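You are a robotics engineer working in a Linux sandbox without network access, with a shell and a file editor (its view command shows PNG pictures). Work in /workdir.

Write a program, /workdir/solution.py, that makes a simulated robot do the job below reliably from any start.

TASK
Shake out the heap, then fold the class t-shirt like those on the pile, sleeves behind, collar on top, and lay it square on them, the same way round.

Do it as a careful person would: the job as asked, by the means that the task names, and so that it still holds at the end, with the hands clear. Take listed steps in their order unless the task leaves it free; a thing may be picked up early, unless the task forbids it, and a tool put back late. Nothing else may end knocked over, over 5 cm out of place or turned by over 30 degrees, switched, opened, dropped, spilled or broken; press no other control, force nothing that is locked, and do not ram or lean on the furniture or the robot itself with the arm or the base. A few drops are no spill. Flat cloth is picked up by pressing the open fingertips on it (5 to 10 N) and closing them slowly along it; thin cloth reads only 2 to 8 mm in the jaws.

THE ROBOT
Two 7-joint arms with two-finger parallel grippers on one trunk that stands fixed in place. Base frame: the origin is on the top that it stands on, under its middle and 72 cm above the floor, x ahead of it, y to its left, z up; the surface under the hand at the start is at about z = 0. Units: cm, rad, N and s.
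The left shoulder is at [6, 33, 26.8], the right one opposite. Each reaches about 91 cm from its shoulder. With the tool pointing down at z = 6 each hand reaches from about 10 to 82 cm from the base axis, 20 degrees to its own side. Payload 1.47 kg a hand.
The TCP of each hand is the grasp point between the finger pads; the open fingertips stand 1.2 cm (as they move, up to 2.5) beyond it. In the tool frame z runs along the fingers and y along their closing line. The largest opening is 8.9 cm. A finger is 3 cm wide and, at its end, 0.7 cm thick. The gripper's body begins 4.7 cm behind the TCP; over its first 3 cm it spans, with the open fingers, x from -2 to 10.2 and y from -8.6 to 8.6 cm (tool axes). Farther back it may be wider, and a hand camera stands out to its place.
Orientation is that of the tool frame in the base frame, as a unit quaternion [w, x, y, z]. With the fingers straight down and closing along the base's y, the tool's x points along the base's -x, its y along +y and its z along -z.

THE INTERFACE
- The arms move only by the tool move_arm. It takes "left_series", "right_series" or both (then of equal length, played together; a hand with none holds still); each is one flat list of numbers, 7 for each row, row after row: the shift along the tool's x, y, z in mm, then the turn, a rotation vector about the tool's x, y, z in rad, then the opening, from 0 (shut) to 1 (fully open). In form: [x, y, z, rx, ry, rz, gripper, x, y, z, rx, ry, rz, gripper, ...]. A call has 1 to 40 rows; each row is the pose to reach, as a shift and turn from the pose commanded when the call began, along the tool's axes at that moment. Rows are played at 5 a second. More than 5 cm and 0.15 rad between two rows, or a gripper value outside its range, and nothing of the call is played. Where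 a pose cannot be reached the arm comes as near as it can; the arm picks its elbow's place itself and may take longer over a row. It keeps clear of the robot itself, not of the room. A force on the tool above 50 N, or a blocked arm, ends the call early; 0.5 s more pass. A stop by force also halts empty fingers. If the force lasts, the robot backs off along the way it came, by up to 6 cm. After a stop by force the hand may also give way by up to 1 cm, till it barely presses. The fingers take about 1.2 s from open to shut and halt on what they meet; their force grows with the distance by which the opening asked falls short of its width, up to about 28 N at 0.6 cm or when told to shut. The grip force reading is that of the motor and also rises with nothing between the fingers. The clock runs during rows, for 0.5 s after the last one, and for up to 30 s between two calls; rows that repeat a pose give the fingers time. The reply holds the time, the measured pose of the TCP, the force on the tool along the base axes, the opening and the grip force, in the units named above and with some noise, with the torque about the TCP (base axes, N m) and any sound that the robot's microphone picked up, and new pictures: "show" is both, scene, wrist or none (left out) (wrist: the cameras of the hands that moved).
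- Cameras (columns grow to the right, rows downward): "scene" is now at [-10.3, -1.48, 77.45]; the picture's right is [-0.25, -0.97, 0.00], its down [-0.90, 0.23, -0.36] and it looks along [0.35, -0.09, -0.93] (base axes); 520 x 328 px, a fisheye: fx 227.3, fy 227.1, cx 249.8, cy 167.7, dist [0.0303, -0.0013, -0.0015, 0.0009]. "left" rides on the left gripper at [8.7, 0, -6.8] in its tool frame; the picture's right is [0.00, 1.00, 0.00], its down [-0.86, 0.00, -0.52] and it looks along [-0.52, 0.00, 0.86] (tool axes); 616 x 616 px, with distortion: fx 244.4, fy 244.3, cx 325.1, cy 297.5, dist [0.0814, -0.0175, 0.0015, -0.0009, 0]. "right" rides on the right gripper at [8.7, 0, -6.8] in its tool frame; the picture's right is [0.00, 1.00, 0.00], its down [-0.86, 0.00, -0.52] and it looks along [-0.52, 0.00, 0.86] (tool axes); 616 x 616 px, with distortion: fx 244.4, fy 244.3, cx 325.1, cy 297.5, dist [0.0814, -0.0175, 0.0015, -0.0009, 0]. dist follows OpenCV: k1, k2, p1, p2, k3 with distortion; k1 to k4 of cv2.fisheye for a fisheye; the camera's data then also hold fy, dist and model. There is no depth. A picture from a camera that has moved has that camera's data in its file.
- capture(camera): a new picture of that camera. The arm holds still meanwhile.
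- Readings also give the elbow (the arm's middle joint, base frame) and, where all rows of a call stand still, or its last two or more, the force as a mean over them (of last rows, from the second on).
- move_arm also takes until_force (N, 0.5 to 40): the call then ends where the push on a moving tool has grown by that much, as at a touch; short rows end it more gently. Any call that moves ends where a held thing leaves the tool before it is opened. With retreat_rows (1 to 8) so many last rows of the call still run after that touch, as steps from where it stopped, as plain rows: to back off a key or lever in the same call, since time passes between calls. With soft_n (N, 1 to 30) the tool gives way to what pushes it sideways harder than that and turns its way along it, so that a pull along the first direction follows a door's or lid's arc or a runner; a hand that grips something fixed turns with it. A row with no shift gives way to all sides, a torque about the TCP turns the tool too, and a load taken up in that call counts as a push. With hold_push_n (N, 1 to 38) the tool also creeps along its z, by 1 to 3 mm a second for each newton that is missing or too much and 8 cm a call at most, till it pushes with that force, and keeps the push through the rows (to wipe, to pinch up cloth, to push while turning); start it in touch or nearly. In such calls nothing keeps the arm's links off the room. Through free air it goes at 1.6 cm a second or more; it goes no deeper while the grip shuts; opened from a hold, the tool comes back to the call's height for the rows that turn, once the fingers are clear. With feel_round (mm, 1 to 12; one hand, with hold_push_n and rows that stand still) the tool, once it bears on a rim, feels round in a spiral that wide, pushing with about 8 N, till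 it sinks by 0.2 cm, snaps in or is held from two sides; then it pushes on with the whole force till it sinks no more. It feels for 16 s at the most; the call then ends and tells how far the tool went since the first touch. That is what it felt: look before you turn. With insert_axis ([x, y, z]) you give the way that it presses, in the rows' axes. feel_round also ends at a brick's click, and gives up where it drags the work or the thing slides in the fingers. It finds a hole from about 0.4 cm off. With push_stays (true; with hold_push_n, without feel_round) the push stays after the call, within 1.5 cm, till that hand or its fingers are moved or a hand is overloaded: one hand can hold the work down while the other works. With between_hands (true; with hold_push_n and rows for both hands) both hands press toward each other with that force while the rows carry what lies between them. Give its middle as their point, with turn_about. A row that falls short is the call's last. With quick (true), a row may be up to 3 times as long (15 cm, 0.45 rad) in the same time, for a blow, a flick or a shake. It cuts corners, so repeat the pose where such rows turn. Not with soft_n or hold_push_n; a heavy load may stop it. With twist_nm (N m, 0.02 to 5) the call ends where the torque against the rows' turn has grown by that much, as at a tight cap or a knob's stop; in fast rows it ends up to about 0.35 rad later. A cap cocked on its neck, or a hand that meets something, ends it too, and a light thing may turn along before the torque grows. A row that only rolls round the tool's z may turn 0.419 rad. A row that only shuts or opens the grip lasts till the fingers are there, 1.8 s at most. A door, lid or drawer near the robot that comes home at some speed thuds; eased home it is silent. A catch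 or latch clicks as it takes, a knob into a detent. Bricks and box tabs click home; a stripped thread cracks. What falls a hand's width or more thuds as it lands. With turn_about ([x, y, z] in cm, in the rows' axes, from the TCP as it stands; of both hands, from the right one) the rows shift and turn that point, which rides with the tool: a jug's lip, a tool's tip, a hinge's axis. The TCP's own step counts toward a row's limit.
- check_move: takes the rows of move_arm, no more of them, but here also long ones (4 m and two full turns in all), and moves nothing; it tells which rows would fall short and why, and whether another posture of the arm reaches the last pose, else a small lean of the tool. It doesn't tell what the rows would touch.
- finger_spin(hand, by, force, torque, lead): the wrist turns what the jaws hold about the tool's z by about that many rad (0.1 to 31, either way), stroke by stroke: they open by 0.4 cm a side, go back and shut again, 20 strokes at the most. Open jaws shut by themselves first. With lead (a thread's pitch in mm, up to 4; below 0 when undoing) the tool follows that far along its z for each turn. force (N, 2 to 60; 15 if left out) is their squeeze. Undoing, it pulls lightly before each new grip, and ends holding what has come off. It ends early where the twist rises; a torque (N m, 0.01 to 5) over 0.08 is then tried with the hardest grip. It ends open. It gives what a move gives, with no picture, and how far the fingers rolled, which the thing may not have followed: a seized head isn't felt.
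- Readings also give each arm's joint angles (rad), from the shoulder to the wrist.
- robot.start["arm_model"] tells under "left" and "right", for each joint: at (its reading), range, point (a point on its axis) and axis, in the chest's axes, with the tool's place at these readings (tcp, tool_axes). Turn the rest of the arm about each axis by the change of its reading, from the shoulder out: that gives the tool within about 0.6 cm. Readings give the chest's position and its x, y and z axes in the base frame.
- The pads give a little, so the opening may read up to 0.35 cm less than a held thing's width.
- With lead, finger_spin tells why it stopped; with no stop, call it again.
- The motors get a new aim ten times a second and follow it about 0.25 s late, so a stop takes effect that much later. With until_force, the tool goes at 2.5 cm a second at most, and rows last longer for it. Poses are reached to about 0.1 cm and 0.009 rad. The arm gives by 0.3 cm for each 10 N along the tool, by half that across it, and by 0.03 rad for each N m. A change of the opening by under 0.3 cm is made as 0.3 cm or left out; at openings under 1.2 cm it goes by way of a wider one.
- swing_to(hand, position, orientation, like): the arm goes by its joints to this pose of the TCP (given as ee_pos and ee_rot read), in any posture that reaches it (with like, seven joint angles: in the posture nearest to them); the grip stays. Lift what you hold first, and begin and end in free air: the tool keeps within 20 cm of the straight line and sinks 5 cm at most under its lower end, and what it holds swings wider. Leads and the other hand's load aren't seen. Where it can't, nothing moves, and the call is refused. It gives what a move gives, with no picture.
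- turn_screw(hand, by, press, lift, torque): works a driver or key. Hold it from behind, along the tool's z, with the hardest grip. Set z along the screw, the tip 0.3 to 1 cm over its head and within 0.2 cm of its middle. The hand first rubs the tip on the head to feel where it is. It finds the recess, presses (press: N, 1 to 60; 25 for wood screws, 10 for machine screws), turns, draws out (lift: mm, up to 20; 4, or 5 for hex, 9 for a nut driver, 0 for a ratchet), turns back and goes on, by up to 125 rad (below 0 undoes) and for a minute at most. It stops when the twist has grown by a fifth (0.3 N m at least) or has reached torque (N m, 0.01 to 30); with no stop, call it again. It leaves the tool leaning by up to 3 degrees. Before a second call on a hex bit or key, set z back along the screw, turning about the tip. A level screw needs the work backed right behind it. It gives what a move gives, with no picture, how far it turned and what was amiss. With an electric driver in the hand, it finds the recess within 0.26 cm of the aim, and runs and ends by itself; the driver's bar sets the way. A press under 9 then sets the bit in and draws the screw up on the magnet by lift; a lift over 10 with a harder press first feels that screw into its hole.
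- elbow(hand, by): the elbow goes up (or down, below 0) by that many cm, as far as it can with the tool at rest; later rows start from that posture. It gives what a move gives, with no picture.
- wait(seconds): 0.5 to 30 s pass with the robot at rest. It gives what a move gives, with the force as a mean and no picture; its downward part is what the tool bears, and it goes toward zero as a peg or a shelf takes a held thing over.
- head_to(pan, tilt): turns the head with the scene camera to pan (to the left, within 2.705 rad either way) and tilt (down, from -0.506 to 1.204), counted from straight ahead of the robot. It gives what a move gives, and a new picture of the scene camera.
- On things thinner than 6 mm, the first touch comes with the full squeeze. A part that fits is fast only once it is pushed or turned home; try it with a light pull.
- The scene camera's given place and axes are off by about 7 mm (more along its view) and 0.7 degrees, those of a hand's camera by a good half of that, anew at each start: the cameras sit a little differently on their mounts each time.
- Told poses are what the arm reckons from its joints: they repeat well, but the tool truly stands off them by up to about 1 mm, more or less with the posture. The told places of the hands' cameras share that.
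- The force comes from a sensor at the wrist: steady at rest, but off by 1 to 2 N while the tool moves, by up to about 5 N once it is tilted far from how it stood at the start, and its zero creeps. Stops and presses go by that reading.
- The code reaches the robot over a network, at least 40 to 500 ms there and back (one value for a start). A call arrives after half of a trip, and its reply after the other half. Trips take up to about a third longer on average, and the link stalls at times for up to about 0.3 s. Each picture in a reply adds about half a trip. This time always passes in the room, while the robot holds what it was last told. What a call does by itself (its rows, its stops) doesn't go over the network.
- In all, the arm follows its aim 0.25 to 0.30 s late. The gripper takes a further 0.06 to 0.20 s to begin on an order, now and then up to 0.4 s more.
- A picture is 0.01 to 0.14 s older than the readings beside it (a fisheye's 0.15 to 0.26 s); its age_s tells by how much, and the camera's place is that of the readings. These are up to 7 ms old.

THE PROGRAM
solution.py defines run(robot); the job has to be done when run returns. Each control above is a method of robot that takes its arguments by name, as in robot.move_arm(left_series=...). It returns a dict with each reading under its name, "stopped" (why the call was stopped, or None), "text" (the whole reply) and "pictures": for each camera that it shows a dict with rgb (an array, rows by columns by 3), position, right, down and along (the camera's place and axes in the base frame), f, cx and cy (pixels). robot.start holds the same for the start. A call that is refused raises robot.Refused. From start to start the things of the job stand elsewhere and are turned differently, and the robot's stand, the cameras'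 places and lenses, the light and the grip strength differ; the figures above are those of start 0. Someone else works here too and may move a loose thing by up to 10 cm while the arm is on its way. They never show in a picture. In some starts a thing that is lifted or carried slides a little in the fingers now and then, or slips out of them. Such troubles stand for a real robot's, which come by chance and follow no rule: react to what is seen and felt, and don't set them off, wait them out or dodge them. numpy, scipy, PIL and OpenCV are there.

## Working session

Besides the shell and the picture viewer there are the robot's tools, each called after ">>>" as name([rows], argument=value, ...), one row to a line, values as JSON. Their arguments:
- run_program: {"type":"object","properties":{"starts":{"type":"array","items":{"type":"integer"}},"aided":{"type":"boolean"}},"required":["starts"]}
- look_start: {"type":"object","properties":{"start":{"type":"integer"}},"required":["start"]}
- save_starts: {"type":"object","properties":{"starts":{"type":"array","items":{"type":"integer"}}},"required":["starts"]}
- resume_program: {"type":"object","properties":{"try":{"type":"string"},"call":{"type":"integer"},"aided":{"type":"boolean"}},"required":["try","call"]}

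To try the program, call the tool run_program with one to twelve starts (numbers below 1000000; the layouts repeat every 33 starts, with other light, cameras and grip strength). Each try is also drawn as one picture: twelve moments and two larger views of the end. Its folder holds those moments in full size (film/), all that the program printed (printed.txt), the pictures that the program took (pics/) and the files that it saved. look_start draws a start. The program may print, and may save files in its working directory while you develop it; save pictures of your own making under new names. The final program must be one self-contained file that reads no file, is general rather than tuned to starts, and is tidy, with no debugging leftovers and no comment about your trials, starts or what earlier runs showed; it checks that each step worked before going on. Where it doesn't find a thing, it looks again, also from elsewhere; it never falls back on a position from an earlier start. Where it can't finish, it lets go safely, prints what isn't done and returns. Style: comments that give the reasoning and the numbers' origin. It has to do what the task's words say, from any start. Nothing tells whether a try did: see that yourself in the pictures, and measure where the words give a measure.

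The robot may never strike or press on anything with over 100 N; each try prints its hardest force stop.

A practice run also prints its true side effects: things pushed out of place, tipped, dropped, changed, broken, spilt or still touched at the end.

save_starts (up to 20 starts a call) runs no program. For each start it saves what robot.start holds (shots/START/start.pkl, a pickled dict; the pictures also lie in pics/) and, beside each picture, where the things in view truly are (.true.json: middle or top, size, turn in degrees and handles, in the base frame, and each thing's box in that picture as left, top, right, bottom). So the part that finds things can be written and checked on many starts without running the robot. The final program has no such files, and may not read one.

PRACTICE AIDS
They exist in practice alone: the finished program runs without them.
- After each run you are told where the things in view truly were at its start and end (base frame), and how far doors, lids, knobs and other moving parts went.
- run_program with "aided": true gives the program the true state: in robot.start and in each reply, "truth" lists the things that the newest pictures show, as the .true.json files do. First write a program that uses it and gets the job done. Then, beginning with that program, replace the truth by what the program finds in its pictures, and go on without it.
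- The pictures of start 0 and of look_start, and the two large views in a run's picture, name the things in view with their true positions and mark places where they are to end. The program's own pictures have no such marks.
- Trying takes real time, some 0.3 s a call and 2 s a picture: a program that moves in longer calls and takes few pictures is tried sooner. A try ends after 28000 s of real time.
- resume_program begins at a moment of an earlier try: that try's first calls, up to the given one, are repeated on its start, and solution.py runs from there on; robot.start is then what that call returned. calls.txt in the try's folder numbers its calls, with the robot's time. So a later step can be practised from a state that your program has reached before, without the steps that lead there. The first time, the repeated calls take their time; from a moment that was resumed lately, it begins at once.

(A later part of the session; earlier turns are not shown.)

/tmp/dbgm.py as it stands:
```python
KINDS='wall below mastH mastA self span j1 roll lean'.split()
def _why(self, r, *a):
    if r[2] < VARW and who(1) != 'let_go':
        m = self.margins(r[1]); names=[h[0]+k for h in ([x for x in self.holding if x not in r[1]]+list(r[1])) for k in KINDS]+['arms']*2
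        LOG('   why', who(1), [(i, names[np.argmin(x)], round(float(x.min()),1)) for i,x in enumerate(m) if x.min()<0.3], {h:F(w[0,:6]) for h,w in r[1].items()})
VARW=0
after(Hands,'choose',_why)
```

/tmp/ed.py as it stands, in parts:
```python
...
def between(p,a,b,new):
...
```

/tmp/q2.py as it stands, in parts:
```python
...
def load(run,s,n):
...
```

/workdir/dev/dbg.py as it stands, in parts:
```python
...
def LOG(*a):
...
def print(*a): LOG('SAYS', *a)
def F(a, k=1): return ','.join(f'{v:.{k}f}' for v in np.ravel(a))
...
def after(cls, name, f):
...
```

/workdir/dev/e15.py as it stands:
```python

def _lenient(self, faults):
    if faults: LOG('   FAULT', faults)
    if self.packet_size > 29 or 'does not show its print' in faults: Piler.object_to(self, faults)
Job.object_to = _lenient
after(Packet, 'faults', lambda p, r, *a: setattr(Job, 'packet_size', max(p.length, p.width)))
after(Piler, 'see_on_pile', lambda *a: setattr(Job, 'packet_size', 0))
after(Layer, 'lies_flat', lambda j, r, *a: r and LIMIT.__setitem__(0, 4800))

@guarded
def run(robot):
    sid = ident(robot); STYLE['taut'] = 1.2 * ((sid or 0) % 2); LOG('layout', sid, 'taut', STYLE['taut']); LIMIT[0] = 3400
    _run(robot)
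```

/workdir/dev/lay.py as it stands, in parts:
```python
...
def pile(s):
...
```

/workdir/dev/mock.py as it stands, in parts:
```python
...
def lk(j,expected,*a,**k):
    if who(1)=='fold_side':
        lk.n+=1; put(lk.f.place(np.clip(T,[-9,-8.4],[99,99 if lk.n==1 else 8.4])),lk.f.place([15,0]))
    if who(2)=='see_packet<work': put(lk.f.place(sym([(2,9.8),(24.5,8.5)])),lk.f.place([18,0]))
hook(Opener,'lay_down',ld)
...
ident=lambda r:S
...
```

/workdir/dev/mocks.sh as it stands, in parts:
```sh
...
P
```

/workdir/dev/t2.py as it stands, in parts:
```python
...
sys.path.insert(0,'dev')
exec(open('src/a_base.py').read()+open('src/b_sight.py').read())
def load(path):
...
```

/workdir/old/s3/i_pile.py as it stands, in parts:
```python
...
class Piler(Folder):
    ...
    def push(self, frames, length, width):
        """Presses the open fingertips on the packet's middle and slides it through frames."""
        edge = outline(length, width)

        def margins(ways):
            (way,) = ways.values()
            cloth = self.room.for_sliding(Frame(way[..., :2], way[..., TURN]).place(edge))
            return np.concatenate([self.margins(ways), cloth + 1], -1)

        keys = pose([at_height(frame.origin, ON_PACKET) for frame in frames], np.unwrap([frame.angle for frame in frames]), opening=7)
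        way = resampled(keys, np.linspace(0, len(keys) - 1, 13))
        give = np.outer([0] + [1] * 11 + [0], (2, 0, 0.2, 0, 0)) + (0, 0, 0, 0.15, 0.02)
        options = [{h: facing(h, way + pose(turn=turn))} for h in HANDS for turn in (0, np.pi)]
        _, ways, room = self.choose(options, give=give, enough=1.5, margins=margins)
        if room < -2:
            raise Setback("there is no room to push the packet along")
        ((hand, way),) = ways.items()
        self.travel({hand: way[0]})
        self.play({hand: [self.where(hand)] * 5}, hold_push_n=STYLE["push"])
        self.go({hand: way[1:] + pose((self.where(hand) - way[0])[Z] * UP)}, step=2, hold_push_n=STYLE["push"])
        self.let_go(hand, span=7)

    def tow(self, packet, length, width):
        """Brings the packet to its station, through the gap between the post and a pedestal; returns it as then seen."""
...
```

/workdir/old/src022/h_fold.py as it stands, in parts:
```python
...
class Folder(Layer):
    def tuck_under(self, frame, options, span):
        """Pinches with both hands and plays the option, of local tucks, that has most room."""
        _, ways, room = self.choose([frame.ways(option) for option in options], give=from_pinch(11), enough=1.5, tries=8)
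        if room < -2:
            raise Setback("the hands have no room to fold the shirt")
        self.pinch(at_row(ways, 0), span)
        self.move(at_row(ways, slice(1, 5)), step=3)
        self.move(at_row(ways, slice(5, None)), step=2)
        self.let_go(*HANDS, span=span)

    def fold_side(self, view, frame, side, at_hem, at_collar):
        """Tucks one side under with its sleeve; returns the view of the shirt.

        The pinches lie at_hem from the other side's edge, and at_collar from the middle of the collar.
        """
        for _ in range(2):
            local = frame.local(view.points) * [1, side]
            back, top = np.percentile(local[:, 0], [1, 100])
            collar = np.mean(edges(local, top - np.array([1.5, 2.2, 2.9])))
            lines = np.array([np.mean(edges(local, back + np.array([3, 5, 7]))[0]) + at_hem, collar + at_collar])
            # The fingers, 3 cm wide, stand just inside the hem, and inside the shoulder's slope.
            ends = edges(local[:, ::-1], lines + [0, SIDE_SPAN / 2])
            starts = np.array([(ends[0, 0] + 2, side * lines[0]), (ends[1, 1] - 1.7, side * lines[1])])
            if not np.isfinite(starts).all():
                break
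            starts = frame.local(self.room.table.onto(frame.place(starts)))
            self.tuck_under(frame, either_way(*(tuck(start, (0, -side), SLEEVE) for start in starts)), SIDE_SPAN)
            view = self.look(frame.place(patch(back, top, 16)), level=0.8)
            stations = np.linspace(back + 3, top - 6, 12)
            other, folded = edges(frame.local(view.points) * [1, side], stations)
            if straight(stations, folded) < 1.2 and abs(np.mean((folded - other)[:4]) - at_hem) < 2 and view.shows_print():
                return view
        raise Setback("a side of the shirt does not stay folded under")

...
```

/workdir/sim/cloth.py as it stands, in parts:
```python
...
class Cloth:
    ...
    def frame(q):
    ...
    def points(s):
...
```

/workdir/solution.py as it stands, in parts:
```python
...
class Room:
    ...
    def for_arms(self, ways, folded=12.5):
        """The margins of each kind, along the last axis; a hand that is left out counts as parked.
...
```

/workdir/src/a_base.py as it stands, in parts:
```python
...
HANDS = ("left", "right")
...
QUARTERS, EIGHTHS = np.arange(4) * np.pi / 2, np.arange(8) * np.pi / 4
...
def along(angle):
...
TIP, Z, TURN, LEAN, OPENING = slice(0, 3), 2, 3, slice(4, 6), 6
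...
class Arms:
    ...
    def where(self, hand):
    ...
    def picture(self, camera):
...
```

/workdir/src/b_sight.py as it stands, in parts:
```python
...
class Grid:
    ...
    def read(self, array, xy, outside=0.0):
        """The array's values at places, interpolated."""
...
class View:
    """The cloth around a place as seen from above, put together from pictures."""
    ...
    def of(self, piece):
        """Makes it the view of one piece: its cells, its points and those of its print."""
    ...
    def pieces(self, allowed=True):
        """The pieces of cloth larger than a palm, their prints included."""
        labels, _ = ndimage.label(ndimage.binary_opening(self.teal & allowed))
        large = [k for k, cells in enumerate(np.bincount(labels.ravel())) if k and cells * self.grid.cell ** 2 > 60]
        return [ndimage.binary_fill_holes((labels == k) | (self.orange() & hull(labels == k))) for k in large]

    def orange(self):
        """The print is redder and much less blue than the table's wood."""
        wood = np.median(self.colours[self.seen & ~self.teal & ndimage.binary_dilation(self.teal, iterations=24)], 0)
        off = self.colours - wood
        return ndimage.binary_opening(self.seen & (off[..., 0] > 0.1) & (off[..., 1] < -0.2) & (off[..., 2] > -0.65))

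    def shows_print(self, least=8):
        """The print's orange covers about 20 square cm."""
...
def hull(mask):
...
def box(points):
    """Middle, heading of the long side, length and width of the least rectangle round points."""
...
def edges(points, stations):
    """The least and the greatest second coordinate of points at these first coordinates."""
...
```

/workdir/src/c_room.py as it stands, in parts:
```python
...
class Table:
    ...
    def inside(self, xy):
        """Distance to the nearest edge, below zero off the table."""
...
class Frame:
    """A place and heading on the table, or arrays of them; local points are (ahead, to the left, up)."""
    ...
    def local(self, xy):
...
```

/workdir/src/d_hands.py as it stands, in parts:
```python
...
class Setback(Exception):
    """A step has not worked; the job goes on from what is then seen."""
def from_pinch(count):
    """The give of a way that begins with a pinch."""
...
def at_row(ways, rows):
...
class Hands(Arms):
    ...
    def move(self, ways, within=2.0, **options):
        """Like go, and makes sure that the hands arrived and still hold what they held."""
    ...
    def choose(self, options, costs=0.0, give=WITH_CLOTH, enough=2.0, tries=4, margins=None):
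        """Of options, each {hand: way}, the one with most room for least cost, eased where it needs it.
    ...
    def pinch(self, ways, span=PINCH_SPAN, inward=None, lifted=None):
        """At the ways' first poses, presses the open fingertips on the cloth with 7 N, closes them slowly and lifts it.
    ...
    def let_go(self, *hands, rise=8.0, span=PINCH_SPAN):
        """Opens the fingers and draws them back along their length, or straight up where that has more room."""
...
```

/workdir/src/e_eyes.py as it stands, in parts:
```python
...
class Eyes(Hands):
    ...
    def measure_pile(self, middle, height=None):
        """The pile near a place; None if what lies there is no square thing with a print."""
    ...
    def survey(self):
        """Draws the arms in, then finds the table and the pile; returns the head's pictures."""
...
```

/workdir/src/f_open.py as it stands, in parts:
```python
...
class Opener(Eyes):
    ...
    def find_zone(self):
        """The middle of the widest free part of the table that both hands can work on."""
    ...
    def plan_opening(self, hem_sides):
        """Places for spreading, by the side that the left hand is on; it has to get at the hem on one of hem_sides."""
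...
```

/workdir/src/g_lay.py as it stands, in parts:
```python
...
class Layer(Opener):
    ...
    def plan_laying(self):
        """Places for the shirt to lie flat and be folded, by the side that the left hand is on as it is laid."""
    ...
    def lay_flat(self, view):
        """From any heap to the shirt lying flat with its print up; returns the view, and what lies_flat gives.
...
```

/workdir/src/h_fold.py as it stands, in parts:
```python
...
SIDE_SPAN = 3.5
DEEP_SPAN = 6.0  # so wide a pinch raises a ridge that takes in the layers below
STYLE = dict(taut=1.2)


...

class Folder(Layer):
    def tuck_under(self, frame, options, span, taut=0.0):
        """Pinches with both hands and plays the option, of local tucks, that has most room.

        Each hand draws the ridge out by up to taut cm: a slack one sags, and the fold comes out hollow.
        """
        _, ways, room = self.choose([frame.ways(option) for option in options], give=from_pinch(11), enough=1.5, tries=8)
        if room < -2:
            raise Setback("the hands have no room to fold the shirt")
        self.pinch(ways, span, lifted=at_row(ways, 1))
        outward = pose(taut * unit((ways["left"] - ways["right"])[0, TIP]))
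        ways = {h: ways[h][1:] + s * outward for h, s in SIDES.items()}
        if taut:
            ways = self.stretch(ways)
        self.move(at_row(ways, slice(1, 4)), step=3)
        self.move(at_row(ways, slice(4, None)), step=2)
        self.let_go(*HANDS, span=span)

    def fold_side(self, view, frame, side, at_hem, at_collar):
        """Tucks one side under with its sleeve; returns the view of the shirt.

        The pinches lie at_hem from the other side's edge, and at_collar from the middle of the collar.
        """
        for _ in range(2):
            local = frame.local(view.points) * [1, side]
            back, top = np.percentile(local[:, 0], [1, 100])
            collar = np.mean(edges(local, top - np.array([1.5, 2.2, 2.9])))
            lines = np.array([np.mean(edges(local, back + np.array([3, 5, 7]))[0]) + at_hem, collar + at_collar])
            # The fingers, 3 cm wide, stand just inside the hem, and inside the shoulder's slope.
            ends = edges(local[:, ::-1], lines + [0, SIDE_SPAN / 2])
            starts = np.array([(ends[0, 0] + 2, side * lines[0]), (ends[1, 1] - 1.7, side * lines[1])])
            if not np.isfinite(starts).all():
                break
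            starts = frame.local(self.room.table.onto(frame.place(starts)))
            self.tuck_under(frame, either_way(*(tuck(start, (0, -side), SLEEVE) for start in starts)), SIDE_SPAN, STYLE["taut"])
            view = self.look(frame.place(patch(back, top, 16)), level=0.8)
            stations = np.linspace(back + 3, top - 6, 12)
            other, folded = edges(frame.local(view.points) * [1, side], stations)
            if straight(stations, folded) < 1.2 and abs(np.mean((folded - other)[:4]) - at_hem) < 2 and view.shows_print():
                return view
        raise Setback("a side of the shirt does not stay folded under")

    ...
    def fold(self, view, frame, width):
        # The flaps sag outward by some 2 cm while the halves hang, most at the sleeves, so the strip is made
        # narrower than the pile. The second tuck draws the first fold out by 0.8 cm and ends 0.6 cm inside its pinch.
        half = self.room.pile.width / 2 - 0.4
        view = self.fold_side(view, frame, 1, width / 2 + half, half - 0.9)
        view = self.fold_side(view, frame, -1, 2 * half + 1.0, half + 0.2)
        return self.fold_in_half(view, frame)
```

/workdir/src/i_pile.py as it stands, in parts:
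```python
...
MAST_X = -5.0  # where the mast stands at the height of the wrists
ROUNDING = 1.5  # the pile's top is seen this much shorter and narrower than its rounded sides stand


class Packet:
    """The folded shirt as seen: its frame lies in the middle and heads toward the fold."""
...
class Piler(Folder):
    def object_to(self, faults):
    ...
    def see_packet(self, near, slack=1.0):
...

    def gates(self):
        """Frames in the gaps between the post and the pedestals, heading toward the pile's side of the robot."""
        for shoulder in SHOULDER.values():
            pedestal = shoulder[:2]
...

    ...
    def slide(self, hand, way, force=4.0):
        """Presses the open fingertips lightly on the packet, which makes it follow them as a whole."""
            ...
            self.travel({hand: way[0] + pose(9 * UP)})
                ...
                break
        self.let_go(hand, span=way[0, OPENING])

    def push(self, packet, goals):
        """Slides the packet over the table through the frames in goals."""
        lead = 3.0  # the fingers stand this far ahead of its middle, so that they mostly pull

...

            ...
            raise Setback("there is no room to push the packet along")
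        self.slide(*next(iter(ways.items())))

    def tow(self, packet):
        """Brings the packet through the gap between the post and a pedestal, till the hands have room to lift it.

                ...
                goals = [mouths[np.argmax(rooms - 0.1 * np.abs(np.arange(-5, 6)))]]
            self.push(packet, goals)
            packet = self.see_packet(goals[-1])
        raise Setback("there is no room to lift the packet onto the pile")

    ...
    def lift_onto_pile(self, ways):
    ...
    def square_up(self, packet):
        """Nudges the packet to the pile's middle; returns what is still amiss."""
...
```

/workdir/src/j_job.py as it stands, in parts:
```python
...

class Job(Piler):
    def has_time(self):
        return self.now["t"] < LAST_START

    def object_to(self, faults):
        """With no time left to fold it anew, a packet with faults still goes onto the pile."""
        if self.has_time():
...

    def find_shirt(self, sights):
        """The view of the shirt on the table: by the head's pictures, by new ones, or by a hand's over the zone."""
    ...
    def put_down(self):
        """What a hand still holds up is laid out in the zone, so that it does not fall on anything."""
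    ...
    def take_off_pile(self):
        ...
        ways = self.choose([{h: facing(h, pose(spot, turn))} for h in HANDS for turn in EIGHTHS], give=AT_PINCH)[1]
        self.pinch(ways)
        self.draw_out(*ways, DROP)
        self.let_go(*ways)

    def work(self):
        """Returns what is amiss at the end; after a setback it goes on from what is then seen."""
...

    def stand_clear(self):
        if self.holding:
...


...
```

View /workdir/v/a.jpg

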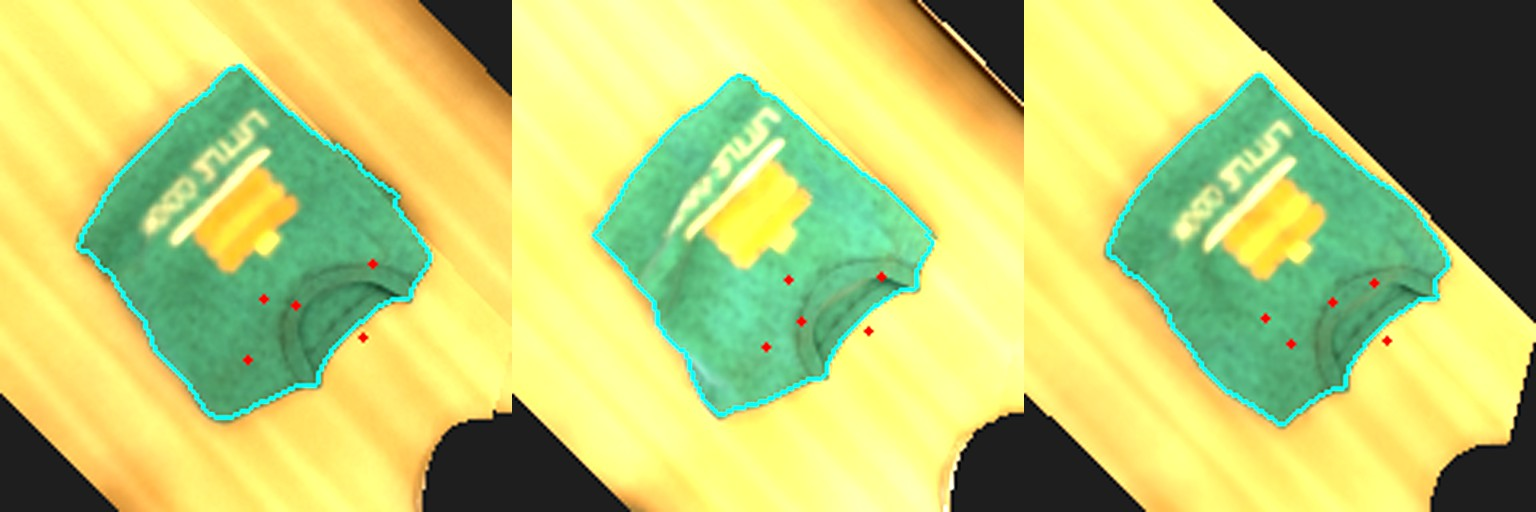

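```bash
cd /workdir; python3 - <<'E'
import glob,cv2,numpy as np
# colour stats of the non-teal cells inside the shirt against the wood round it, in the top views
for f in ['runs/024_start87/pics/255_right.png','runs/024_start87/pics/242_right.png']+sorted(glob.glob('runs/024_start88/pics/1[2-5]*t.png'))[:3]:
    im=cv2.GaussianBlur(cv2.imread(f)[...,::-1].astype('f4'),(0,0),.7); L=np.log(im+3); teal=(L[...,0]-L[...,1]<-.25)
    from scipy import ndimage as nd
    lab,n=nd.label(nd.binary_opening(teal,iterations=2)); k=np.argmax(np.bincount(lab.ravel())[1:])+1; m=lab==k
    inner=nd.binary_fill_holes(nd.binary_closing(m,iterations=8))&~m; inner=nd.binary_erosion(inner,iterations=4)
    ring=nd.binary_dilation(m,iterations=30)&~nd.binary_dilation(m,iterations=8)&~nd.binary_fill_holes(nd.binary_closing(m,iterations=8))
    print(f,'cloth',np.median(im[m],0),'wood',np.median(im[ring],0),'print',inner.sum(),np.percentile(im[inner],[20,50,80],axis=0).round().tolist() if inner.any() else '')
E
```

```text
runs/024_start87/pics/255_right.png cloth [116.577965 192.18088  138.47247 ] wood [254.529   237.50046 125.03216] print 2746 [[218.0, 215.0, 91.0], [253.0, 230.0, 127.0], [255.0, 252.0, 167.0]]
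runs/024_start87/pics/242_right.png cloth [109.0881  180.83975 128.97617] wood [254.44208 231.14825 121.7877 ] print 2482 [[202.0, 202.0, 82.0], [253.0, 216.0, 120.0], [255.0, 239.0, 157.0]]
runs/024_start88/pics/123_left.png cloth [ 58.821556 111.835594  82.76752 ] wood [178.4614  140.15253  72.77003] print 2356 [[147.0, 136.0, 51.0], [203.0, 144.0, 63.0], [210.0, 161.0, 100.0]]
runs/024_start88/pics/128_right.png cloth [ 80.27263 142.58427 103.54762] wood [217.50745  168.00745   88.494865] print 2762 [[202.0, 169.0, 64.0], [251.0, 180.0, 75.0], [255.0, 198.0, 130.0]]
runs/024_start88/pics/140_right.png cloth [ 78.285934 141.09673  102.80386 ] wood [239.03384 185.68677  97.56861] print 2389 [[151.0, 160.0, 63.0], [238.0, 171.0, 88.0], [254.0, 189.0, 125.0]]
```

```bash
cd /workdir; cat > /tmp/p2.py <<'E'
import sys; sys.path.insert(0,'/tmp'); from ed import *
sub('src/b_sight.py','''        return [ndimage.binary_fill_holes((labels == k) | (self.orange() & hull(labels == k))) for k in large]
''','''        pieces = [(labels == k) | (self.orange() & hull(labels == k)) for k in large]
        # The print's lettering may run out at a fold; closing gaps of 1.5 cm keeps it inside.
        return [ndimage.binary_fill_holes(piece | ndimage.binary_closing(piece, iterations=round(0.8 / self.grid.cell)))
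                for piece in pieces]
''')
sub('src/b_sight.py','''        """The print is redder and much less blue than the table's wood."""''','''        """The print is much less blue than the table's wood, and redder unless the picture's red is at its top."""''')
sub('src/b_sight.py','''        return ndimage.binary_opening(self.seen & (off[..., 0] > 0.1) & (off''','''        red = (off[..., 0] > 0.1) | (self.colours[..., 0] + self.colours[..., 2] > np.log(245))
        return ndimage.binary_opening(self.seen & red & (off''')
sub('src/h_fold.py','STYLE = dict(taut=1.2)\n','')
between('src/h_fold.py','    def tuck_under(','    def fold_side(','''    def tuck_under(self, frame, options, span):
        """Pinches with both hands and plays the option, of local tucks, that has most room."""
        _, ways, room = self.choose([frame.ways(option) for option in options], give=from_pinch(11), enough=1.5, tries=8)
        if room < -2:
            raise Setback("the hands have no room to fold the shirt")
        self.pinch(ways, span, lifted=at_row(ways, 1))
        self.move(at_row(ways, slice(2, 5)), step=3)
        self.move(at_row(ways, slice(5, None)), step=2)
        self.let_go(*HANDS, span=span)

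''')
sub('src/h_fold.py','''

class Folder(Layer):''','''

def collar_middle(points, picture):
    """The second coordinate midway between the collar's tips, which stand 5 cm to either side of the print."""
    guide = picture[:, 1].mean()
    shoulders = [points[np.abs(points[:, 1] - guide - b) < 3.3] for b in (5.3, -5.3)]
    tips = [part[part[:, 0] > part[:, 0].max() - 0.5, 1].mean() if len(part) else guide for part in shoulders]
    return np.clip(np.mean(tips), guide - 1, guide + 1)


class Folder(Layer):''')
sub('src/h_fold.py','''            collar = np.mean(edges(local, top - np.array([1.5, 2.2, 2.9])))
''','''            collar = collar_middle(local, frame.local(view.picture) * [1, side])
''')
sub('src/h_fold.py',', SIDE_SPAN, STYLE["taut"])',', SIDE_SPAN)')
sub('src/h_fold.py','''            stations = np.linspace(back + 3, top - 6, 12)
''','''            if not view.shows_print():
                break
            stations = np.linspace(back + 3, top - 6, 12)
''')
sub('src/h_fold.py','''< 2 and view.shows_print():''','''< 2:''')
between('src/h_fold.py','        # The flaps sag outward','        return self.fold_in_half','''        # Each shoulder sags outward by 1.5 cm while the halves hang, so the strip is made to taper toward the collar.
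        # A tuck ends 0.6 cm inside its pinch, and the second one draws the first fold out by 0.8 cm.
        half = (self.room.pile.width + ROUNDING) / 2
        view = self.fold_side(view, frame, 1, width / 2 + half - 0.5, half - 1.7)
        view = self.fold_side(view, frame, -1, 2 * half - 0.8, half - 0.9)
''')
sub('src/i_pile.py','''ROUNDING = 1.5  # the pile's top is seen this much shorter and narrower than its rounded sides stand
''','')
sub('src/h_fold.py','''takes in the layers below
''','''takes in the layers below
ROUNDING = 1.5  # the pile's top is seen this much shorter and narrower than its rounded sides stand
''')
# pushing: look where the hand got to
sub('src/i_pile.py','''        self.let_go(hand, span=way[0, OPENING])

    def push(self, packet, goals):
        """Slides the packet over the table through the frames in goals."""''','''        self.let_go(hand, span=way[0, OPENING])

    def push(self, packet, goals):
        """Slides the packet over the table through the frames in goals; returns it as then seen."""''')
sub('src/i_pile.py','''        self.slide(*next(iter(ways.items())))

    def tow''','''        ((hand, way),) = ways.items()
        self.slide(hand, way)
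        end = self.where(hand)
        angle = packet.frame.angle + end[TURN] - way[0, TURN]
        return self.see_packet(Frame(end[:2] - lead * along(angle), angle))

    def tow''')
sub('src/i_pile.py','''            self.push(packet, goals)
            packet = self.see_packet(goals[-1])
''','''            packet = self.push(packet, goals)
''')
sub('src/i_pile.py','''    def gates(self):''','''    def as_packet(self, view):
        """The shirt as a packet, if it lies neatly folded; its print lies toward the fold."""
        middle, angle, length, width = box(view.points)
        if not view.shows_print() or length > self.room.pile.length + 6 or width < self.room.pile.width - 3:
            return None
        packet = Packet(view, Frame(middle, max(angle + QUARTERS, key=lambda a: (view.picture.mean(0) - middle) @ along(a))))
        return None if packet.faults(self.room.pile) else packet

    def gates(self):''')
between('src/j_job.py','    def work(self):','    def stand_clear','''    def prepare(self):
        """Finds the table and the pile, and the places to work at; returns the head's pictures."""
        sights = self.survey()
        self.zone = self.find_zone()
        self.plan_laying()
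        self.plan_opening([-side for side in self.laying])
        return sights

    def attempt(self):
        """Does the job from what is now seen; returns what is amiss at the end."""
        if self.holding:
            self.put_down()
        if self.on_pile:
            self.take_off_pile()
        view = self.find_shirt(None if self.spreading else self.prepare())
        packet = self.as_packet(view) or self.see_packet(self.fold(*self.lay_flat(view)), slack=0.0)
        # The pile may have been moved meanwhile.
        self.room.pile = self.measure_pile(self.room.pile.frame.origin, self.room.pile.height) or self.room.pile
        packet, ways = self.tow(packet)
        self.lift_onto_pile(ways)
        self.on_pile = True
        faults = self.square_up(packet)
        self.object_to(faults)
        return faults and "the folded shirt " + " and ".join(faults)

    def work(self):
        while True:
            try:
                return self.attempt()
            except (Setback, self.robot.Refused) as trouble:
                if not self.has_time():
                    raise
                print(f"At {self.now['t']:.0f} s: {trouble}.")

''')
sub('src/j_job.py','''class Job(Piler):
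''','''class Job(Piler):
    def __init__(self, robot):
        super().__init__(robot)
        self.on_pile = False

''')
sub('src/j_job.py','''        self.pinch(ways)
        self.draw_out''','''        self.pinch(ways)
        self.on_pile = False
        self.draw_out''')
E
python3 /tmp/p2.py; cat > /tmp/q3.py <<'E'
import glob,pickle,sys,json,re
exec(''.join(open(f).read() for f in sorted(glob.glob('/workdir/src/*.py'))))
for s in (87,88,81,70,72,79):
    out=[]
    for f in sorted(glob.glob(f'/workdir/runs/024_start{s}/pics/*t.png'))[8:]:
        d=json.load(open(f[:-3]+'json')); pic={k:np.array(v) if isinstance(v,list) else v for k,v in d.items()}; pic['rgb']=cv2.imread(f)[...,::-1]
        if 'model' not in pic: pic['model']='x'
        c=pic['position']+pic['along']*(-pic['position'][2]/pic['along'][2]); c=(c[:2]+2*pic['position'][:2])/3
        v=View([(pic,())],c,.8,half=30); p=v.pieces()
        if not p: continue
        v.of(max(p,key=np.sum)); out.append(f"{f.split('/')[-1][:3]}:{len(v.picture)//16}")
    print(s,' '.join(out))
E
python3 /tmp/q3.py
```

```text
87 039:0 041:0 044:27 046:24 055:0 058:0 063:24 065:34 072:24 074:26 083:0 095:0 111:0 126:0 145:0 165:0 167:0 184:0 188:0 210:7 215:5 228:17 231:17 242:25 255:24 266:27 283:5 292:0 305:0 307:0 320:0 334:0 344:0 355:0 357:0 372:0 374:0 389:20 391:15 408:13 410:13
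88 058:0 071:6 092:20 107:27 123:15 128:26 140:25 143:9 157:27 169:29 171:28 174:37 185:29 200:13 211:22 222:1 234:0 250:0 274:0 276:0 293:0 295:0 312:18 314:18 330:26 334:26 347:17 359:25 374:21 384:34 395:26 410:12 421:24 425:25 436:6 438:7 456:3 469:0
81 050:0 064:0 080:0 082:0 102:0 122:0 124:0 143:0 147:0 167:0 189:0 191:0 209:0 213:0 229:0 231:0 246:0 260:0
70 060:0 073:14 088:24 107:9 110:2 128:20 130:23 144:23 146:20 159:27 171:27 183:26 194:24 202:0 213:24 215:23 225:0 239:0 252:23 254:11 271:22 285:19 288:17 300:22 302:8 317:24 328:27 330:25 337:26 350:26 370:1 380:24 382:25 394:0 406:0 422:23 424:0 439:24
72 067:0 087:0 111:10 113:2 127:21 129:0 144:25 146:0 162:19 165:0 179:23 181:0 196:19 200:0 212:23 214:0
79 056:0 071:0 089:1 092:0 109:0 111:0 129:0 131:0 150:19 155:17 166:24 179:27 191:25 195:30 209:26 230:0 233:22 235:22 246:22 259:0 268:0 280:0 282:0 299:0 314:0 324:0 336:0 338:0 352:0 368:0 376:0 388:0 390:0
```

```bash
cd /workdir; sed -i "s/see_packet<work/see_packet<attempt/" dev/mock.py; python3 - <<'E'
import sys; sys.path.insert(0,'/tmp'); from ed import *
sub('dev/e15.py',"sid = ident(robot); STYLE['taut'] = 1.2 * ((sid or 0) % 2); LOG('layout', sid, 'taut', STYLE['taut']); LIMIT[0] = 3400","LIMIT[0] = 3400")
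sub('dev/e15.py',"0, 4800","0, 5400")
E
cat src/*.py dev/dbg.py dev/e15.py /tmp/dbgm.py > solution.py; W=1100 MV="face=1" bash dev/mocks.sh 0 7 10 14
```

```text
== 0 bf 1: 1.0 -1: -0.1;bf 1: 3.5 -1: 3.6;final L1: -55,16 -12 L-1: -18,1 153 S-1: -20,5 141 S1: -48,17 -6; why spreading_ways [(0, 'rmastA', 0.0), (1, 'arms', -2.1), (2, 'lmastH', -0.9)] {'left': '-27.1,1.3,20.1,-3.4,0.6,-0.0', 'right': '-26.6,36.5,20.1,2.1,-0.8,0.8'}; why spreading_ways [(0, 'arms', -0.9)] {'left': '-27.1,1.3,20.1,-3.4,0.3,-0.1', 'right': '-26.6,36.5,20.1,2.0,0.2,0.7'}; sleeves -1; hem [1]; why take_sleeves [(0, 'rspan', -14.6)] {'left': '-47.0,-4.2,0.1,-3.5,0.0,0.0', 'right': '-43.3,35.7,0.1,3.3,0.0,0.0'}; sleeves 1; hem [-1]; station 13.2,13.3 0; T3 lr 14 1.2 0.06; 158 t=366.5 c=41]
== 7 bf 1: 0.8 -1: -0.5;bf 1: 3.0 -1: 3.3;final L1: -54,16 -12 L-1: -17,1 153 S-1: -20,8 144 S1: -50,19 -6; why take_sleeves [(0, 'rspan', -8.8)] {'left': '-26.2,3.1,0.1,-2.4,0.0,0.0', 'right': '-28.3,38.0,0.1,2.2,0.0,0.0'}; sleeves -1; hem [1]; why take_sleeves [(0, 'rspan', -13.5)] {'left': '-45.8,-4.5,0.1,-3.5,0.0,0.0', 'right': '-41.7,35.5,0.1,3.3,0.0,0.0'}; sleeves 1; hem [-1]; station 13.2,13.3 0; T3 lr 13 1.2 0.05; 159 t=366.4 c=39]
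== 10 bf 1: -1.6 -1: -1.4;bf 1: -1.7 -1: 0.1;final L-1: 32,21 -111 L1: 16,-17 48 S-1: 35,17 -138 S1: 17,18 -57; sleeves -1; hem [1]; why take_sleeves [(0, 'rmastH', -2.6)] {'left': '27.0,-22.3,0.1,0.3,0.0,0.0', 'right': '5.7,2.9,0.1,1.2,0.0,0.0'}; why take_sleeves [(0, 'rwall', -1.6)] {'left': '5.7,2.9,0.1,1.2,-0.1,-0.1', 'right': '27.0,-22.3,0.1,0.3,0.1,0.0'}; sleeves None; hem [1]; t lr 0 0.1 0.07; station -7.6,16.2 162; T3 lr 30 1.2 0.03; lack lr 4.2; lack r 4.3; lack r 4.7; lack r 4.3; 184 t=429.0 c=44]
== 14 bf 1: 1.4 -1: -0.2;bf 1: 3.7 -1: 4.0;final L1: -55,16 -12 L-1: -18,1 153 S-1: -19,5 141 S1: -49,17 -6; why spreading_ways [(0, 'rmastA', -0.1), (1, 'arms', -2.7), (2, 'lmastH', -2.0)] {'left': '-26.3,1.3,20.1,-3.3,0.5,-0.1', 'right': '-25.9,36.5,20.1,2.1,-0.6,0.7'}; why spreading_ways [(0, 'arms', -1.3), (1, 'arms', -1.1), (2, 'rspan', -0.1)] {'left': '-26.3,1.3,20.1,-3.2,0.6,0.1', 'right': '-25.9,36.5,20.1,2.1,0.5,0.8'}; sleeves -1; hem [1]; why take_sleeves [(0, 'rspan', -14.0)] {'left': '-46.8,-4.8,0.1,-3.6,0.0,0.0', 'right': '-42.4,35.7,0.1,3.3,0.0,0.0'}; sleeves 1; hem [-1]; station 13.2,13.3 0; T3 lr 14 1.3 0.06; 157 t=365.6 c=41]
```

```bash
cd /workdir; grep -B4 -m1 -A6 'lack' /tmp/mock10/log.txt | cut -c1-200; cat >> /tmp/dbgm.py <<'E'
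def _whyway(self, r, starts, goals, h):
    if r[1] > 2.5:
        ways={**{k:q for k,q in starts.items() if k not in goals},**r[0]}
        m=self.room.for_arms(ways); names=[k[0]+n for k in ways for n in KINDS]+['arms']*2
        LOG('   whyway', [(i, names[np.argmin(x)], round(float(x.min()),1)) for i,x in enumerate(m) if x.min()<0], {k:(F(starts[k][:6]),F(goals[k][:6])) for k in goals})
after(Hands,'find_way',_whyway)
E
cat src/*.py dev/dbg.py dev/e15.py /tmp/dbgm.py > solution.py; bash dev/mocks.sh 10 >/dev/null; grep 'whyway' /tmp/mock10/log.txt
```

```text
168 [41 t=384.7 c=39] let_go<slide L -10.5,17.1,8.9,-0.3,-0.0,0.0 w7.0 F0 q2.4,0.0,0.0,0.0,0.0,0.0,2.1 R 29.5,-37.8,43.0,-0.2,-0.0,0.0 w3.0 F0 q-0.2,0.0,0.0,0.0,0.0,0.0,-0.0  
169 [41 t=386.3 c=39] follow<travel L -10.6,16.2,23.0,-0.0,0.0,0.0 w3.0 F0 q2.3,0.0,0.0,0.0,0.0,0.0,2.3 R 29.5,-37.8,43.0,-0.2,-0.0,0.0 w3.0 F0 q-0.2,0.0,0.0,0.0,0.0,0.0,-0.0  
   packet -7,16 162 LW 22.0,17.9 w 17.1,17.5,17.9,18.3,18.7 out 0.2,0.6 fill 1.00 pr 5.0,0.2 rough 0
   room lifting_ways lr 30 1.2 lean0 0.03
   lack lr 4.2
   lack r 4.3
   lack r 4.7
   lack r 4.3
171 [46 t=393.8 c=44] follow<travel L -10.6,16.2,23.0,-0.0,0.0,0.0 w3.0 F0 q2.3,0.0,0.0,0.0,0.0,0.0,2.3 R 20.4,-22.1,37.7,1.5,-0.0,0.0 w4.1 F0 q0.6,0.0,0.0,0.0,0.0,0.0,-0.9  
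172 [46 t=395.8 c=44] follow<travel L -10.6,16.2,23.0,-0.0,0.0,0.0 w3.0 F0 q2.3,0.0,0.0,0.0,0.0,0.0,2.3 R 7.1,-14.9,32.3,3.2,-0.0,-0.0 w5.3 F0 q1.5,0.0,0.0,0.0,0.0,0.0,-1.7  
173 [46 t=398.8 c=44] follow<travel L -10.6,16.2,23.0,-0.0,0.0,0.0 w3.0 F0 q2.3,0.0,0.0,0.0,0.0,0.0,2.3 R -18.2,8.1,11.2,4.4,0.5,0.4 w6.0 F0 q2.4,0.0,0.0,0.0,0.0,0.0,-2.0  
   whyway [(23, 'rmastA', -0.4), (24, 'rmastA', -2.8), (25, 'rmastA', -2.7), (26, 'rmastA', -1.0)] {'left': ('-10.6,16.2,23.0,0.0,-0.0,0.0', '-13.4,25.0,0.9,-5.0,0.0,0.0'), 'right': ('29.5,-37.8,43.0,-0.2,-0.0,0.0', '-17.4,12.9,0.9,4.4,0.0,0.0')}
   whyway [(21, 'rmastA', -0.4), (22, 'rmastA', -2.7), (23, 'rmastA', -2.8), (24, 'rmastA', -1.3), (25, 'rmastA', -0.3)] {'right': ('29.5,-37.8,43.0,-0.2,-0.0,0.0', '-17.4,12.9,0.9,4.4,0.0,0.0')}
   whyway [(22, 'rmastA', -2.0), (23, 'rmastA', -2.5)] {'right': ('29.5,-37.8,43.0,-0.2,-0.0,0.0', '-17.4,12.9,0.9,4.4,0.0,0.0')}
   whyway [(21, 'rmastA', -0.4), (22, 'rmastA', -2.7), (23, 'rmastA', -2.8), (24, 'rmastA', -1.3), (25, 'rmastA', -0.3)] {'right': ('29.5,-37.8,43.0,-0.2,0.0,0.0', '-17.4,12.9,0.9,4.4,0.0,0.0')}
```

```bash
cd /workdir; cat src/*.py dev/dbg.py dev/e15.py > solution.py; python3 -c "import ast;ast.parse(open('solution.py').read())"; cp -r src old/src027
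```

```text
(no output)
```

>>> run_program(starts=[99,106,103,114,109,121,104,112,120,100,117,105], aided=true)

```text
start 99: the program ran to its end; ended at 481 s after 191 calls; force stops 0; side effects: none; picture: runs/027_start99/film.png
truly, at the start (base frame, cm): teal class t-shirt middle [43.2, -37.4, 3.2], its own corners (two of the hem, then the upper outer ends) [[49.1, -32.0, 0.1], [44.0, -37.2, 0.1], [33.1, -32.9, 0.1], [52.3, -39.9, 0.1]], the middle of its top edge [35.3, -40.9, 0.5], 21% lying open; folded class t-shirt middle [29.6, -9.4, 5.2], turned 141.0 degrees; folded class t-shirt middle [29.7, -9.9, 3.1], turned 142.0 degrees; folded class t-shirt middle [29.1, -9.9, 1.0], turned 140.0 degrees
truly, at the end (base frame, cm): teal class t-shirt middle [-33.1, -2.9, 2.2], its own corners (two of the hem, then the upper outer ends) [[-34.1, 2.8, 2.8], [-25.7, -14.4, 0.2], [-42.1, 1.1, 5.5], [-34.8, -5.3, 0.1]], the middle of its top edge [-44.6, 0.4, 0.2], 26% lying open
truly, parts that move: flags drawer slides from 0 (shut) to 220 (open) mm: 0 at the start, 0 to 0 on the way, 0 at the end; candles drawer slides from 0 (shut) to 220 (open) mm: 0 at the start, 0 to 0 on the way, 0 at the end

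start 106: the program ran to its end; ended at 425 s after 177 calls; force stops 0; side effects: class tee is still touched; picture: runs/027_start106/film.png
truly, at the start (base frame, cm): teal class t-shirt middle [36.9, -43.6, 3.2], its own corners (two of the hem, then the upper outer ends) [[41.4, -37.1, 0.1], [37.6, -43.3, 0.1], [26.1, -41.5, 0.1], [46.4, -44.0, 0.1]], the middle of its top edge [30.0, -48.9, 0.5], 20% lying open; folded class t-shirt middle [33.3, -6.2, 5.2], turned 124.0 degrees; folded class t-shirt middle [32.8, -5.6, 3.1], turned 124.0 degrees; folded class t-shirt middle [32.4, -5.6, 1.0], turned 123.0 degrees
truly, at the end (base frame, cm): teal class t-shirt middle [-45.7, 13.0, 1.2], its own corners (two of the hem, then the upper outer ends) [[-38.5, -5.2, 0.5], [-29.2, 11.6, 0.2], [-43.6, 33.1, 0.4], [-46.4, 0.0, 1.4]], the middle of its top edge [-47.3, 14.0, 1.3], 52% lying open; flags drawer middle [-69.7, -8.3, 4.2], slid to 0.0 (shut 0.0, open 22.0); candles drawer middle [-69.7, -8.3, -9.8], slid to 0.0 (shut 0.0, open 22.0)
truly, parts that move: flags drawer slides from 0 (shut) to 220 (open) mm: 0 at the start, 0 to 0 on the way, 0 at the end; candles drawer slides from 0 (shut) to 220 (open) mm: 0 at the start, 0 to 0 on the way, 0 at the end

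start 103: the program ran to its end; ended at 880 s after 446 calls; force stops 0; side effects: class tee is still touched; picture: runs/027_start103/film.png
truly, at the start (base frame, cm): teal class t-shirt middle [24.2, 5.4, 3.2], its own corners (two of the hem, then the upper outer ends) [[16.6, 7.9, 0.1], [23.7, 5.9, 0.1], [25.1, -5.6, 0.1], [21.9, 14.5, 0.1]], the middle of its top edge [31.1, 0.2, 0.5], 20% lying open
truly, at the end (base frame, cm): teal class t-shirt middle [-5.0, 14.7, 1.3], its own corners (two of the hem, then the upper outer ends) [[2.0, 23.6, 0.5], [3.4, 5.1, 2.2], [1.5, 16.0, 0.6], [-4.0, 15.5, 1.4]], the middle of its top edge [7.2, 16.8, 0.2], 31% lying open; folded class t-shirt middle [-18.4, -13.7, 5.2], turned -115.0 degrees; folded class t-shirt middle [-18.4, -13.9, 3.1], turned -114.0 degrees; folded class t-shirt middle [-18.1, -14.3, 1.0], turned -116.0 degrees

start 114: the program ran to its end; ended at 503 s after 220 calls; force stops 0; side effects: none; picture: runs/027_start114/film.png
truly, at the start (base frame, cm): teal class t-shirt middle [17.3, 8.0, 3.2], its own corners (two of the hem, then the upper outer ends) [[9.8, 10.4, 0.1], [16.8, 8.6, 0.1], [18.3, -3.0, 0.1], [15.0, 17.2, 0.1]], the middle of its top edge [24.3, 2.8, 0.5], 21% lying open
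truly, at the end (base frame, cm): teal class t-shirt middle [-17.9, -8.8, 7.7], its own corners (two of the hem, then the upper outer ends) [[-6.2, -10.4, 6.4], [-17.2, -16.3, 6.7], [-12.9, -12.7, 7.5], [-13.4, -12.8, 6.6]], the middle of its top edge [-10.7, -17.5, 6.5], 29% lying open; folded class t-shirt middle [-16.3, -10.4, 5.2], turned -141.0 degrees

start 109: the program ran to its end; ended at 742 s after 270 calls; force stops 0; side effects: none; picture: runs/027_start109/film.png
truly, at the start (base frame, cm): teal class t-shirt middle [16.6, 11.2, 3.2], its own corners (two of the hem, then the upper outer ends) [[9.7, 15.2, 0.1], [16.2, 11.9, 0.1], [15.3, 0.3, 0.1], [16.3, 20.7, 0.1]], the middle of its top edge [22.3, 4.7, 0.5], 21% lying open
truly, at the end (base frame, cm): teal class t-shirt middle [-24.3, -2.3, 7.6], its own corners (two of the hem, then the upper outer ends) [[-16.9, -6.5, 6.9], [-24.5, -10.8, 6.4], [-22.0, -6.0, 7.3], [-21.6, -3.8, 8.9]], the middle of its top edge [-19.9, -12.7, 6.4], 29% lying open

start 121: the program ran to its end; ended at 474 s after 221 calls; force stops 0; side effects: none; picture: runs/027_start121/film.png
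truly, at the start (base frame, cm): teal class t-shirt middle [24.8, 13.1, 3.2], its own corners (two of the hem, then the upper outer ends) [[17.8, 16.8, 0.1], [24.4, 13.7, 0.1], [23.9, 2.1, 0.1], [24.1, 22.5, 0.1]], the middle of its top edge [30.8, 6.8, 0.5], 20% lying open
truly, at the end (base frame, cm): teal class t-shirt middle [-23.2, -4.6, 7.5], its own corners (two of the hem, then the upper outer ends) [[-14.8, -10.3, 7.8], [-23.8, -13.8, 7.4], [-20.5, -10.0, 7.2], [-21.6, -9.1, 6.7]], the middle of its top edge [-18.1, -14.9, 6.4], 31% lying open; folded class t-shirt middle [-21.8, -6.2, 5.2], turned -156.0 degrees

start 104: the program ran to its end; ended at 499 s after 203 calls; force stops 0; side effects: none; picture: runs/027_start104/film.png
truly, at the start (base frame, cm): teal class t-shirt middle [26.0, 4.0, 3.2], its own corners (two of the hem, then the upper outer ends) [[21.2, 10.3, 0.1], [26.0, 4.8, 0.1], [20.6, -5.6, 0.1], [29.3, 12.9, 0.1]], the middle of its top edge [28.9, -4.2, 0.5], 21% lying open
truly, at the end (base frame, cm): teal class t-shirt middle [-22.4, -11.7, 7.4], its own corners (two of the hem, then the upper outer ends) [[-14.5, -19.5, 7.0], [-25.7, -23.0, 7.1], [-20.8, -16.8, 7.3], [-20.8, -11.7, 7.9]], the middle of its top edge [-18.7, -22.0, 6.4], 27% lying open; folded class t-shirt middle [-19.7, -14.2, 5.2], turned -164.0 degrees; folded class t-shirt middle [-19.6, -13.9, 3.1], turned -163.0 degrees

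start 112: the program ran to its end; ended at 906 s after 405 calls; force stops 0; side effects: none; picture: runs/027_start112/film.png
truly, at the start (base frame, cm): teal class t-shirt middle [29.5, 9.0, 3.2], its own corners (two of the hem, then the upper outer ends) [[26.2, 16.2, 0.1], [29.6, 9.7, 0.1], [22.1, 0.8, 0.1], [34.7, 16.9, 0.1]], the middle of its top edge [30.5, 0.3, 0.5], 21% lying open
truly, at the end (base frame, cm): teal class t-shirt middle [-23.3, -8.5, 7.5], its own corners (two of the hem, then the upper outer ends) [[-11.1, -5.5, 7.1], [-19.4, -16.3, 6.4], [-16.8, -7.4, 7.5], [-17.4, -11.5, 6.9]], the middle of its top edge [-13.9, -15.4, 6.4], 29% lying open; folded class t-shirt middle [-22.0, -9.8, 5.2], turned -122.0 degrees

start 120: the program ran to its end; ended at 718 s after 269 calls; force stops 0; side effects: none; picture: runs/027_start120/film.png
truly, at the start (base frame, cm): teal class t-shirt middle [27.5, 9.5, 3.2], its own corners (two of the hem, then the upper outer ends) [[22.4, 15.6, 0.1], [27.4, 10.3, 0.1], [22.5, -0.3, 0.1], [30.4, 18.5, 0.1]], the middle of its top edge [30.7, 1.4, 0.5], 21% lying open
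truly, at the end (base frame, cm): teal class t-shirt middle [-18.3, -7.9, 7.5], its own corners (two of the hem, then the upper outer ends) [[-7.8, -7.9, 6.9], [-18.8, -17.8, 6.7], [-12.4, -11.0, 7.6], [-12.4, -10.8, 6.6]], the middle of its top edge [-8.9, -14.6, 6.4], 32% lying open; folded class t-shirt middle [-17.6, -9.3, 5.2], turned -125.0 degrees

start 100: the program ran to its end; ended at 589 s after 265 calls; force stops 0; side effects: none; picture: runs/027_start100/film.png
truly, at the start (base frame, cm): teal class t-shirt middle [20.2, 1.6, 3.2], its own corners (two of the hem, then the upper outer ends) [[14.1, 6.7, 0.1], [20.0, 2.3, 0.1], [17.2, -9.0, 0.1], [21.4, 11.0, 0.1]], the middle of its top edge [24.9, -5.7, 0.5], 21% lying open
truly, at the end (base frame, cm): teal class t-shirt middle [-26.8, -18.0, 7.5], its own corners (two of the hem, then the upper outer ends) [[-16.2, -13.5, 3.9], [-26.6, -25.8, 7.1], [-22.4, -23.0, 6.3], [-19.6, -21.0, 6.3]], the middle of its top edge [-19.0, -28.0, 5.2], 33% lying open; folded class t-shirt middle [-26.2, -18.1, 5.2], turned -139.0 degrees; folded class t-shirt middle [-26.4, -18.4, 3.1], turned -138.0 degrees

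start 117: the program ran to its end; ended at 489 s after 211 calls; force stops 0; side effects: class tee is still touched; picture: runs/027_start117/film.png
truly, at the start (base frame, cm): teal class t-shirt middle [26.2, 10.6, 3.2], its own corners (two of the hem, then the upper outer ends) [[21.4, 16.9, 0.1], [26.2, 11.4, 0.1], [20.9, 1.0, 0.1], [29.5, 19.5, 0.1]], the middle of its top edge [29.1, 2.4, 0.5], 21% lying open
truly, at the end (base frame, cm): teal class t-shirt middle [47.5, -22.9, 26.2], its own corners (two of the hem, then the upper outer ends) [[32.3, -31.2, 6.2], [53.0, -11.6, 3.0], [63.2, -15.7, 30.3], [34.0, -34.3, 37.3]], the middle of its top edge [51.9, -23.8, 42.3], 19% lying open

start 105: the program ran to its end; ended at 601 s after 264 calls; force stops 0; side effects: none; picture: runs/027_start105/film.png
truly, at the start (base frame, cm): teal class t-shirt middle [19.7, 10.1, 3.2], its own corners (two of the hem, then the upper outer ends) [[13.1, 14.5, 0.1], [19.4, 10.8, 0.1], [17.6, -0.7, 0.1], [20.0, 19.6, 0.1]], the middle of its top edge [25.0, 3.2, 0.5], 20% lying open
truly, at the end (base frame, cm): teal class t-shirt middle [-26.0, -9.3, 7.4], its own corners (two of the hem, then the upper outer ends) [[-16.9, -8.5, 7.0], [-27.1, -20.3, 7.5], [-20.8, -11.6, 6.8], [-23.8, -6.9, 7.8]], the middle of its top edge [-15.0, -15.1, 6.4], 32% lying open; folded class t-shirt middle [-24.4, -10.3, 5.2], turned -121.0 degrees
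```

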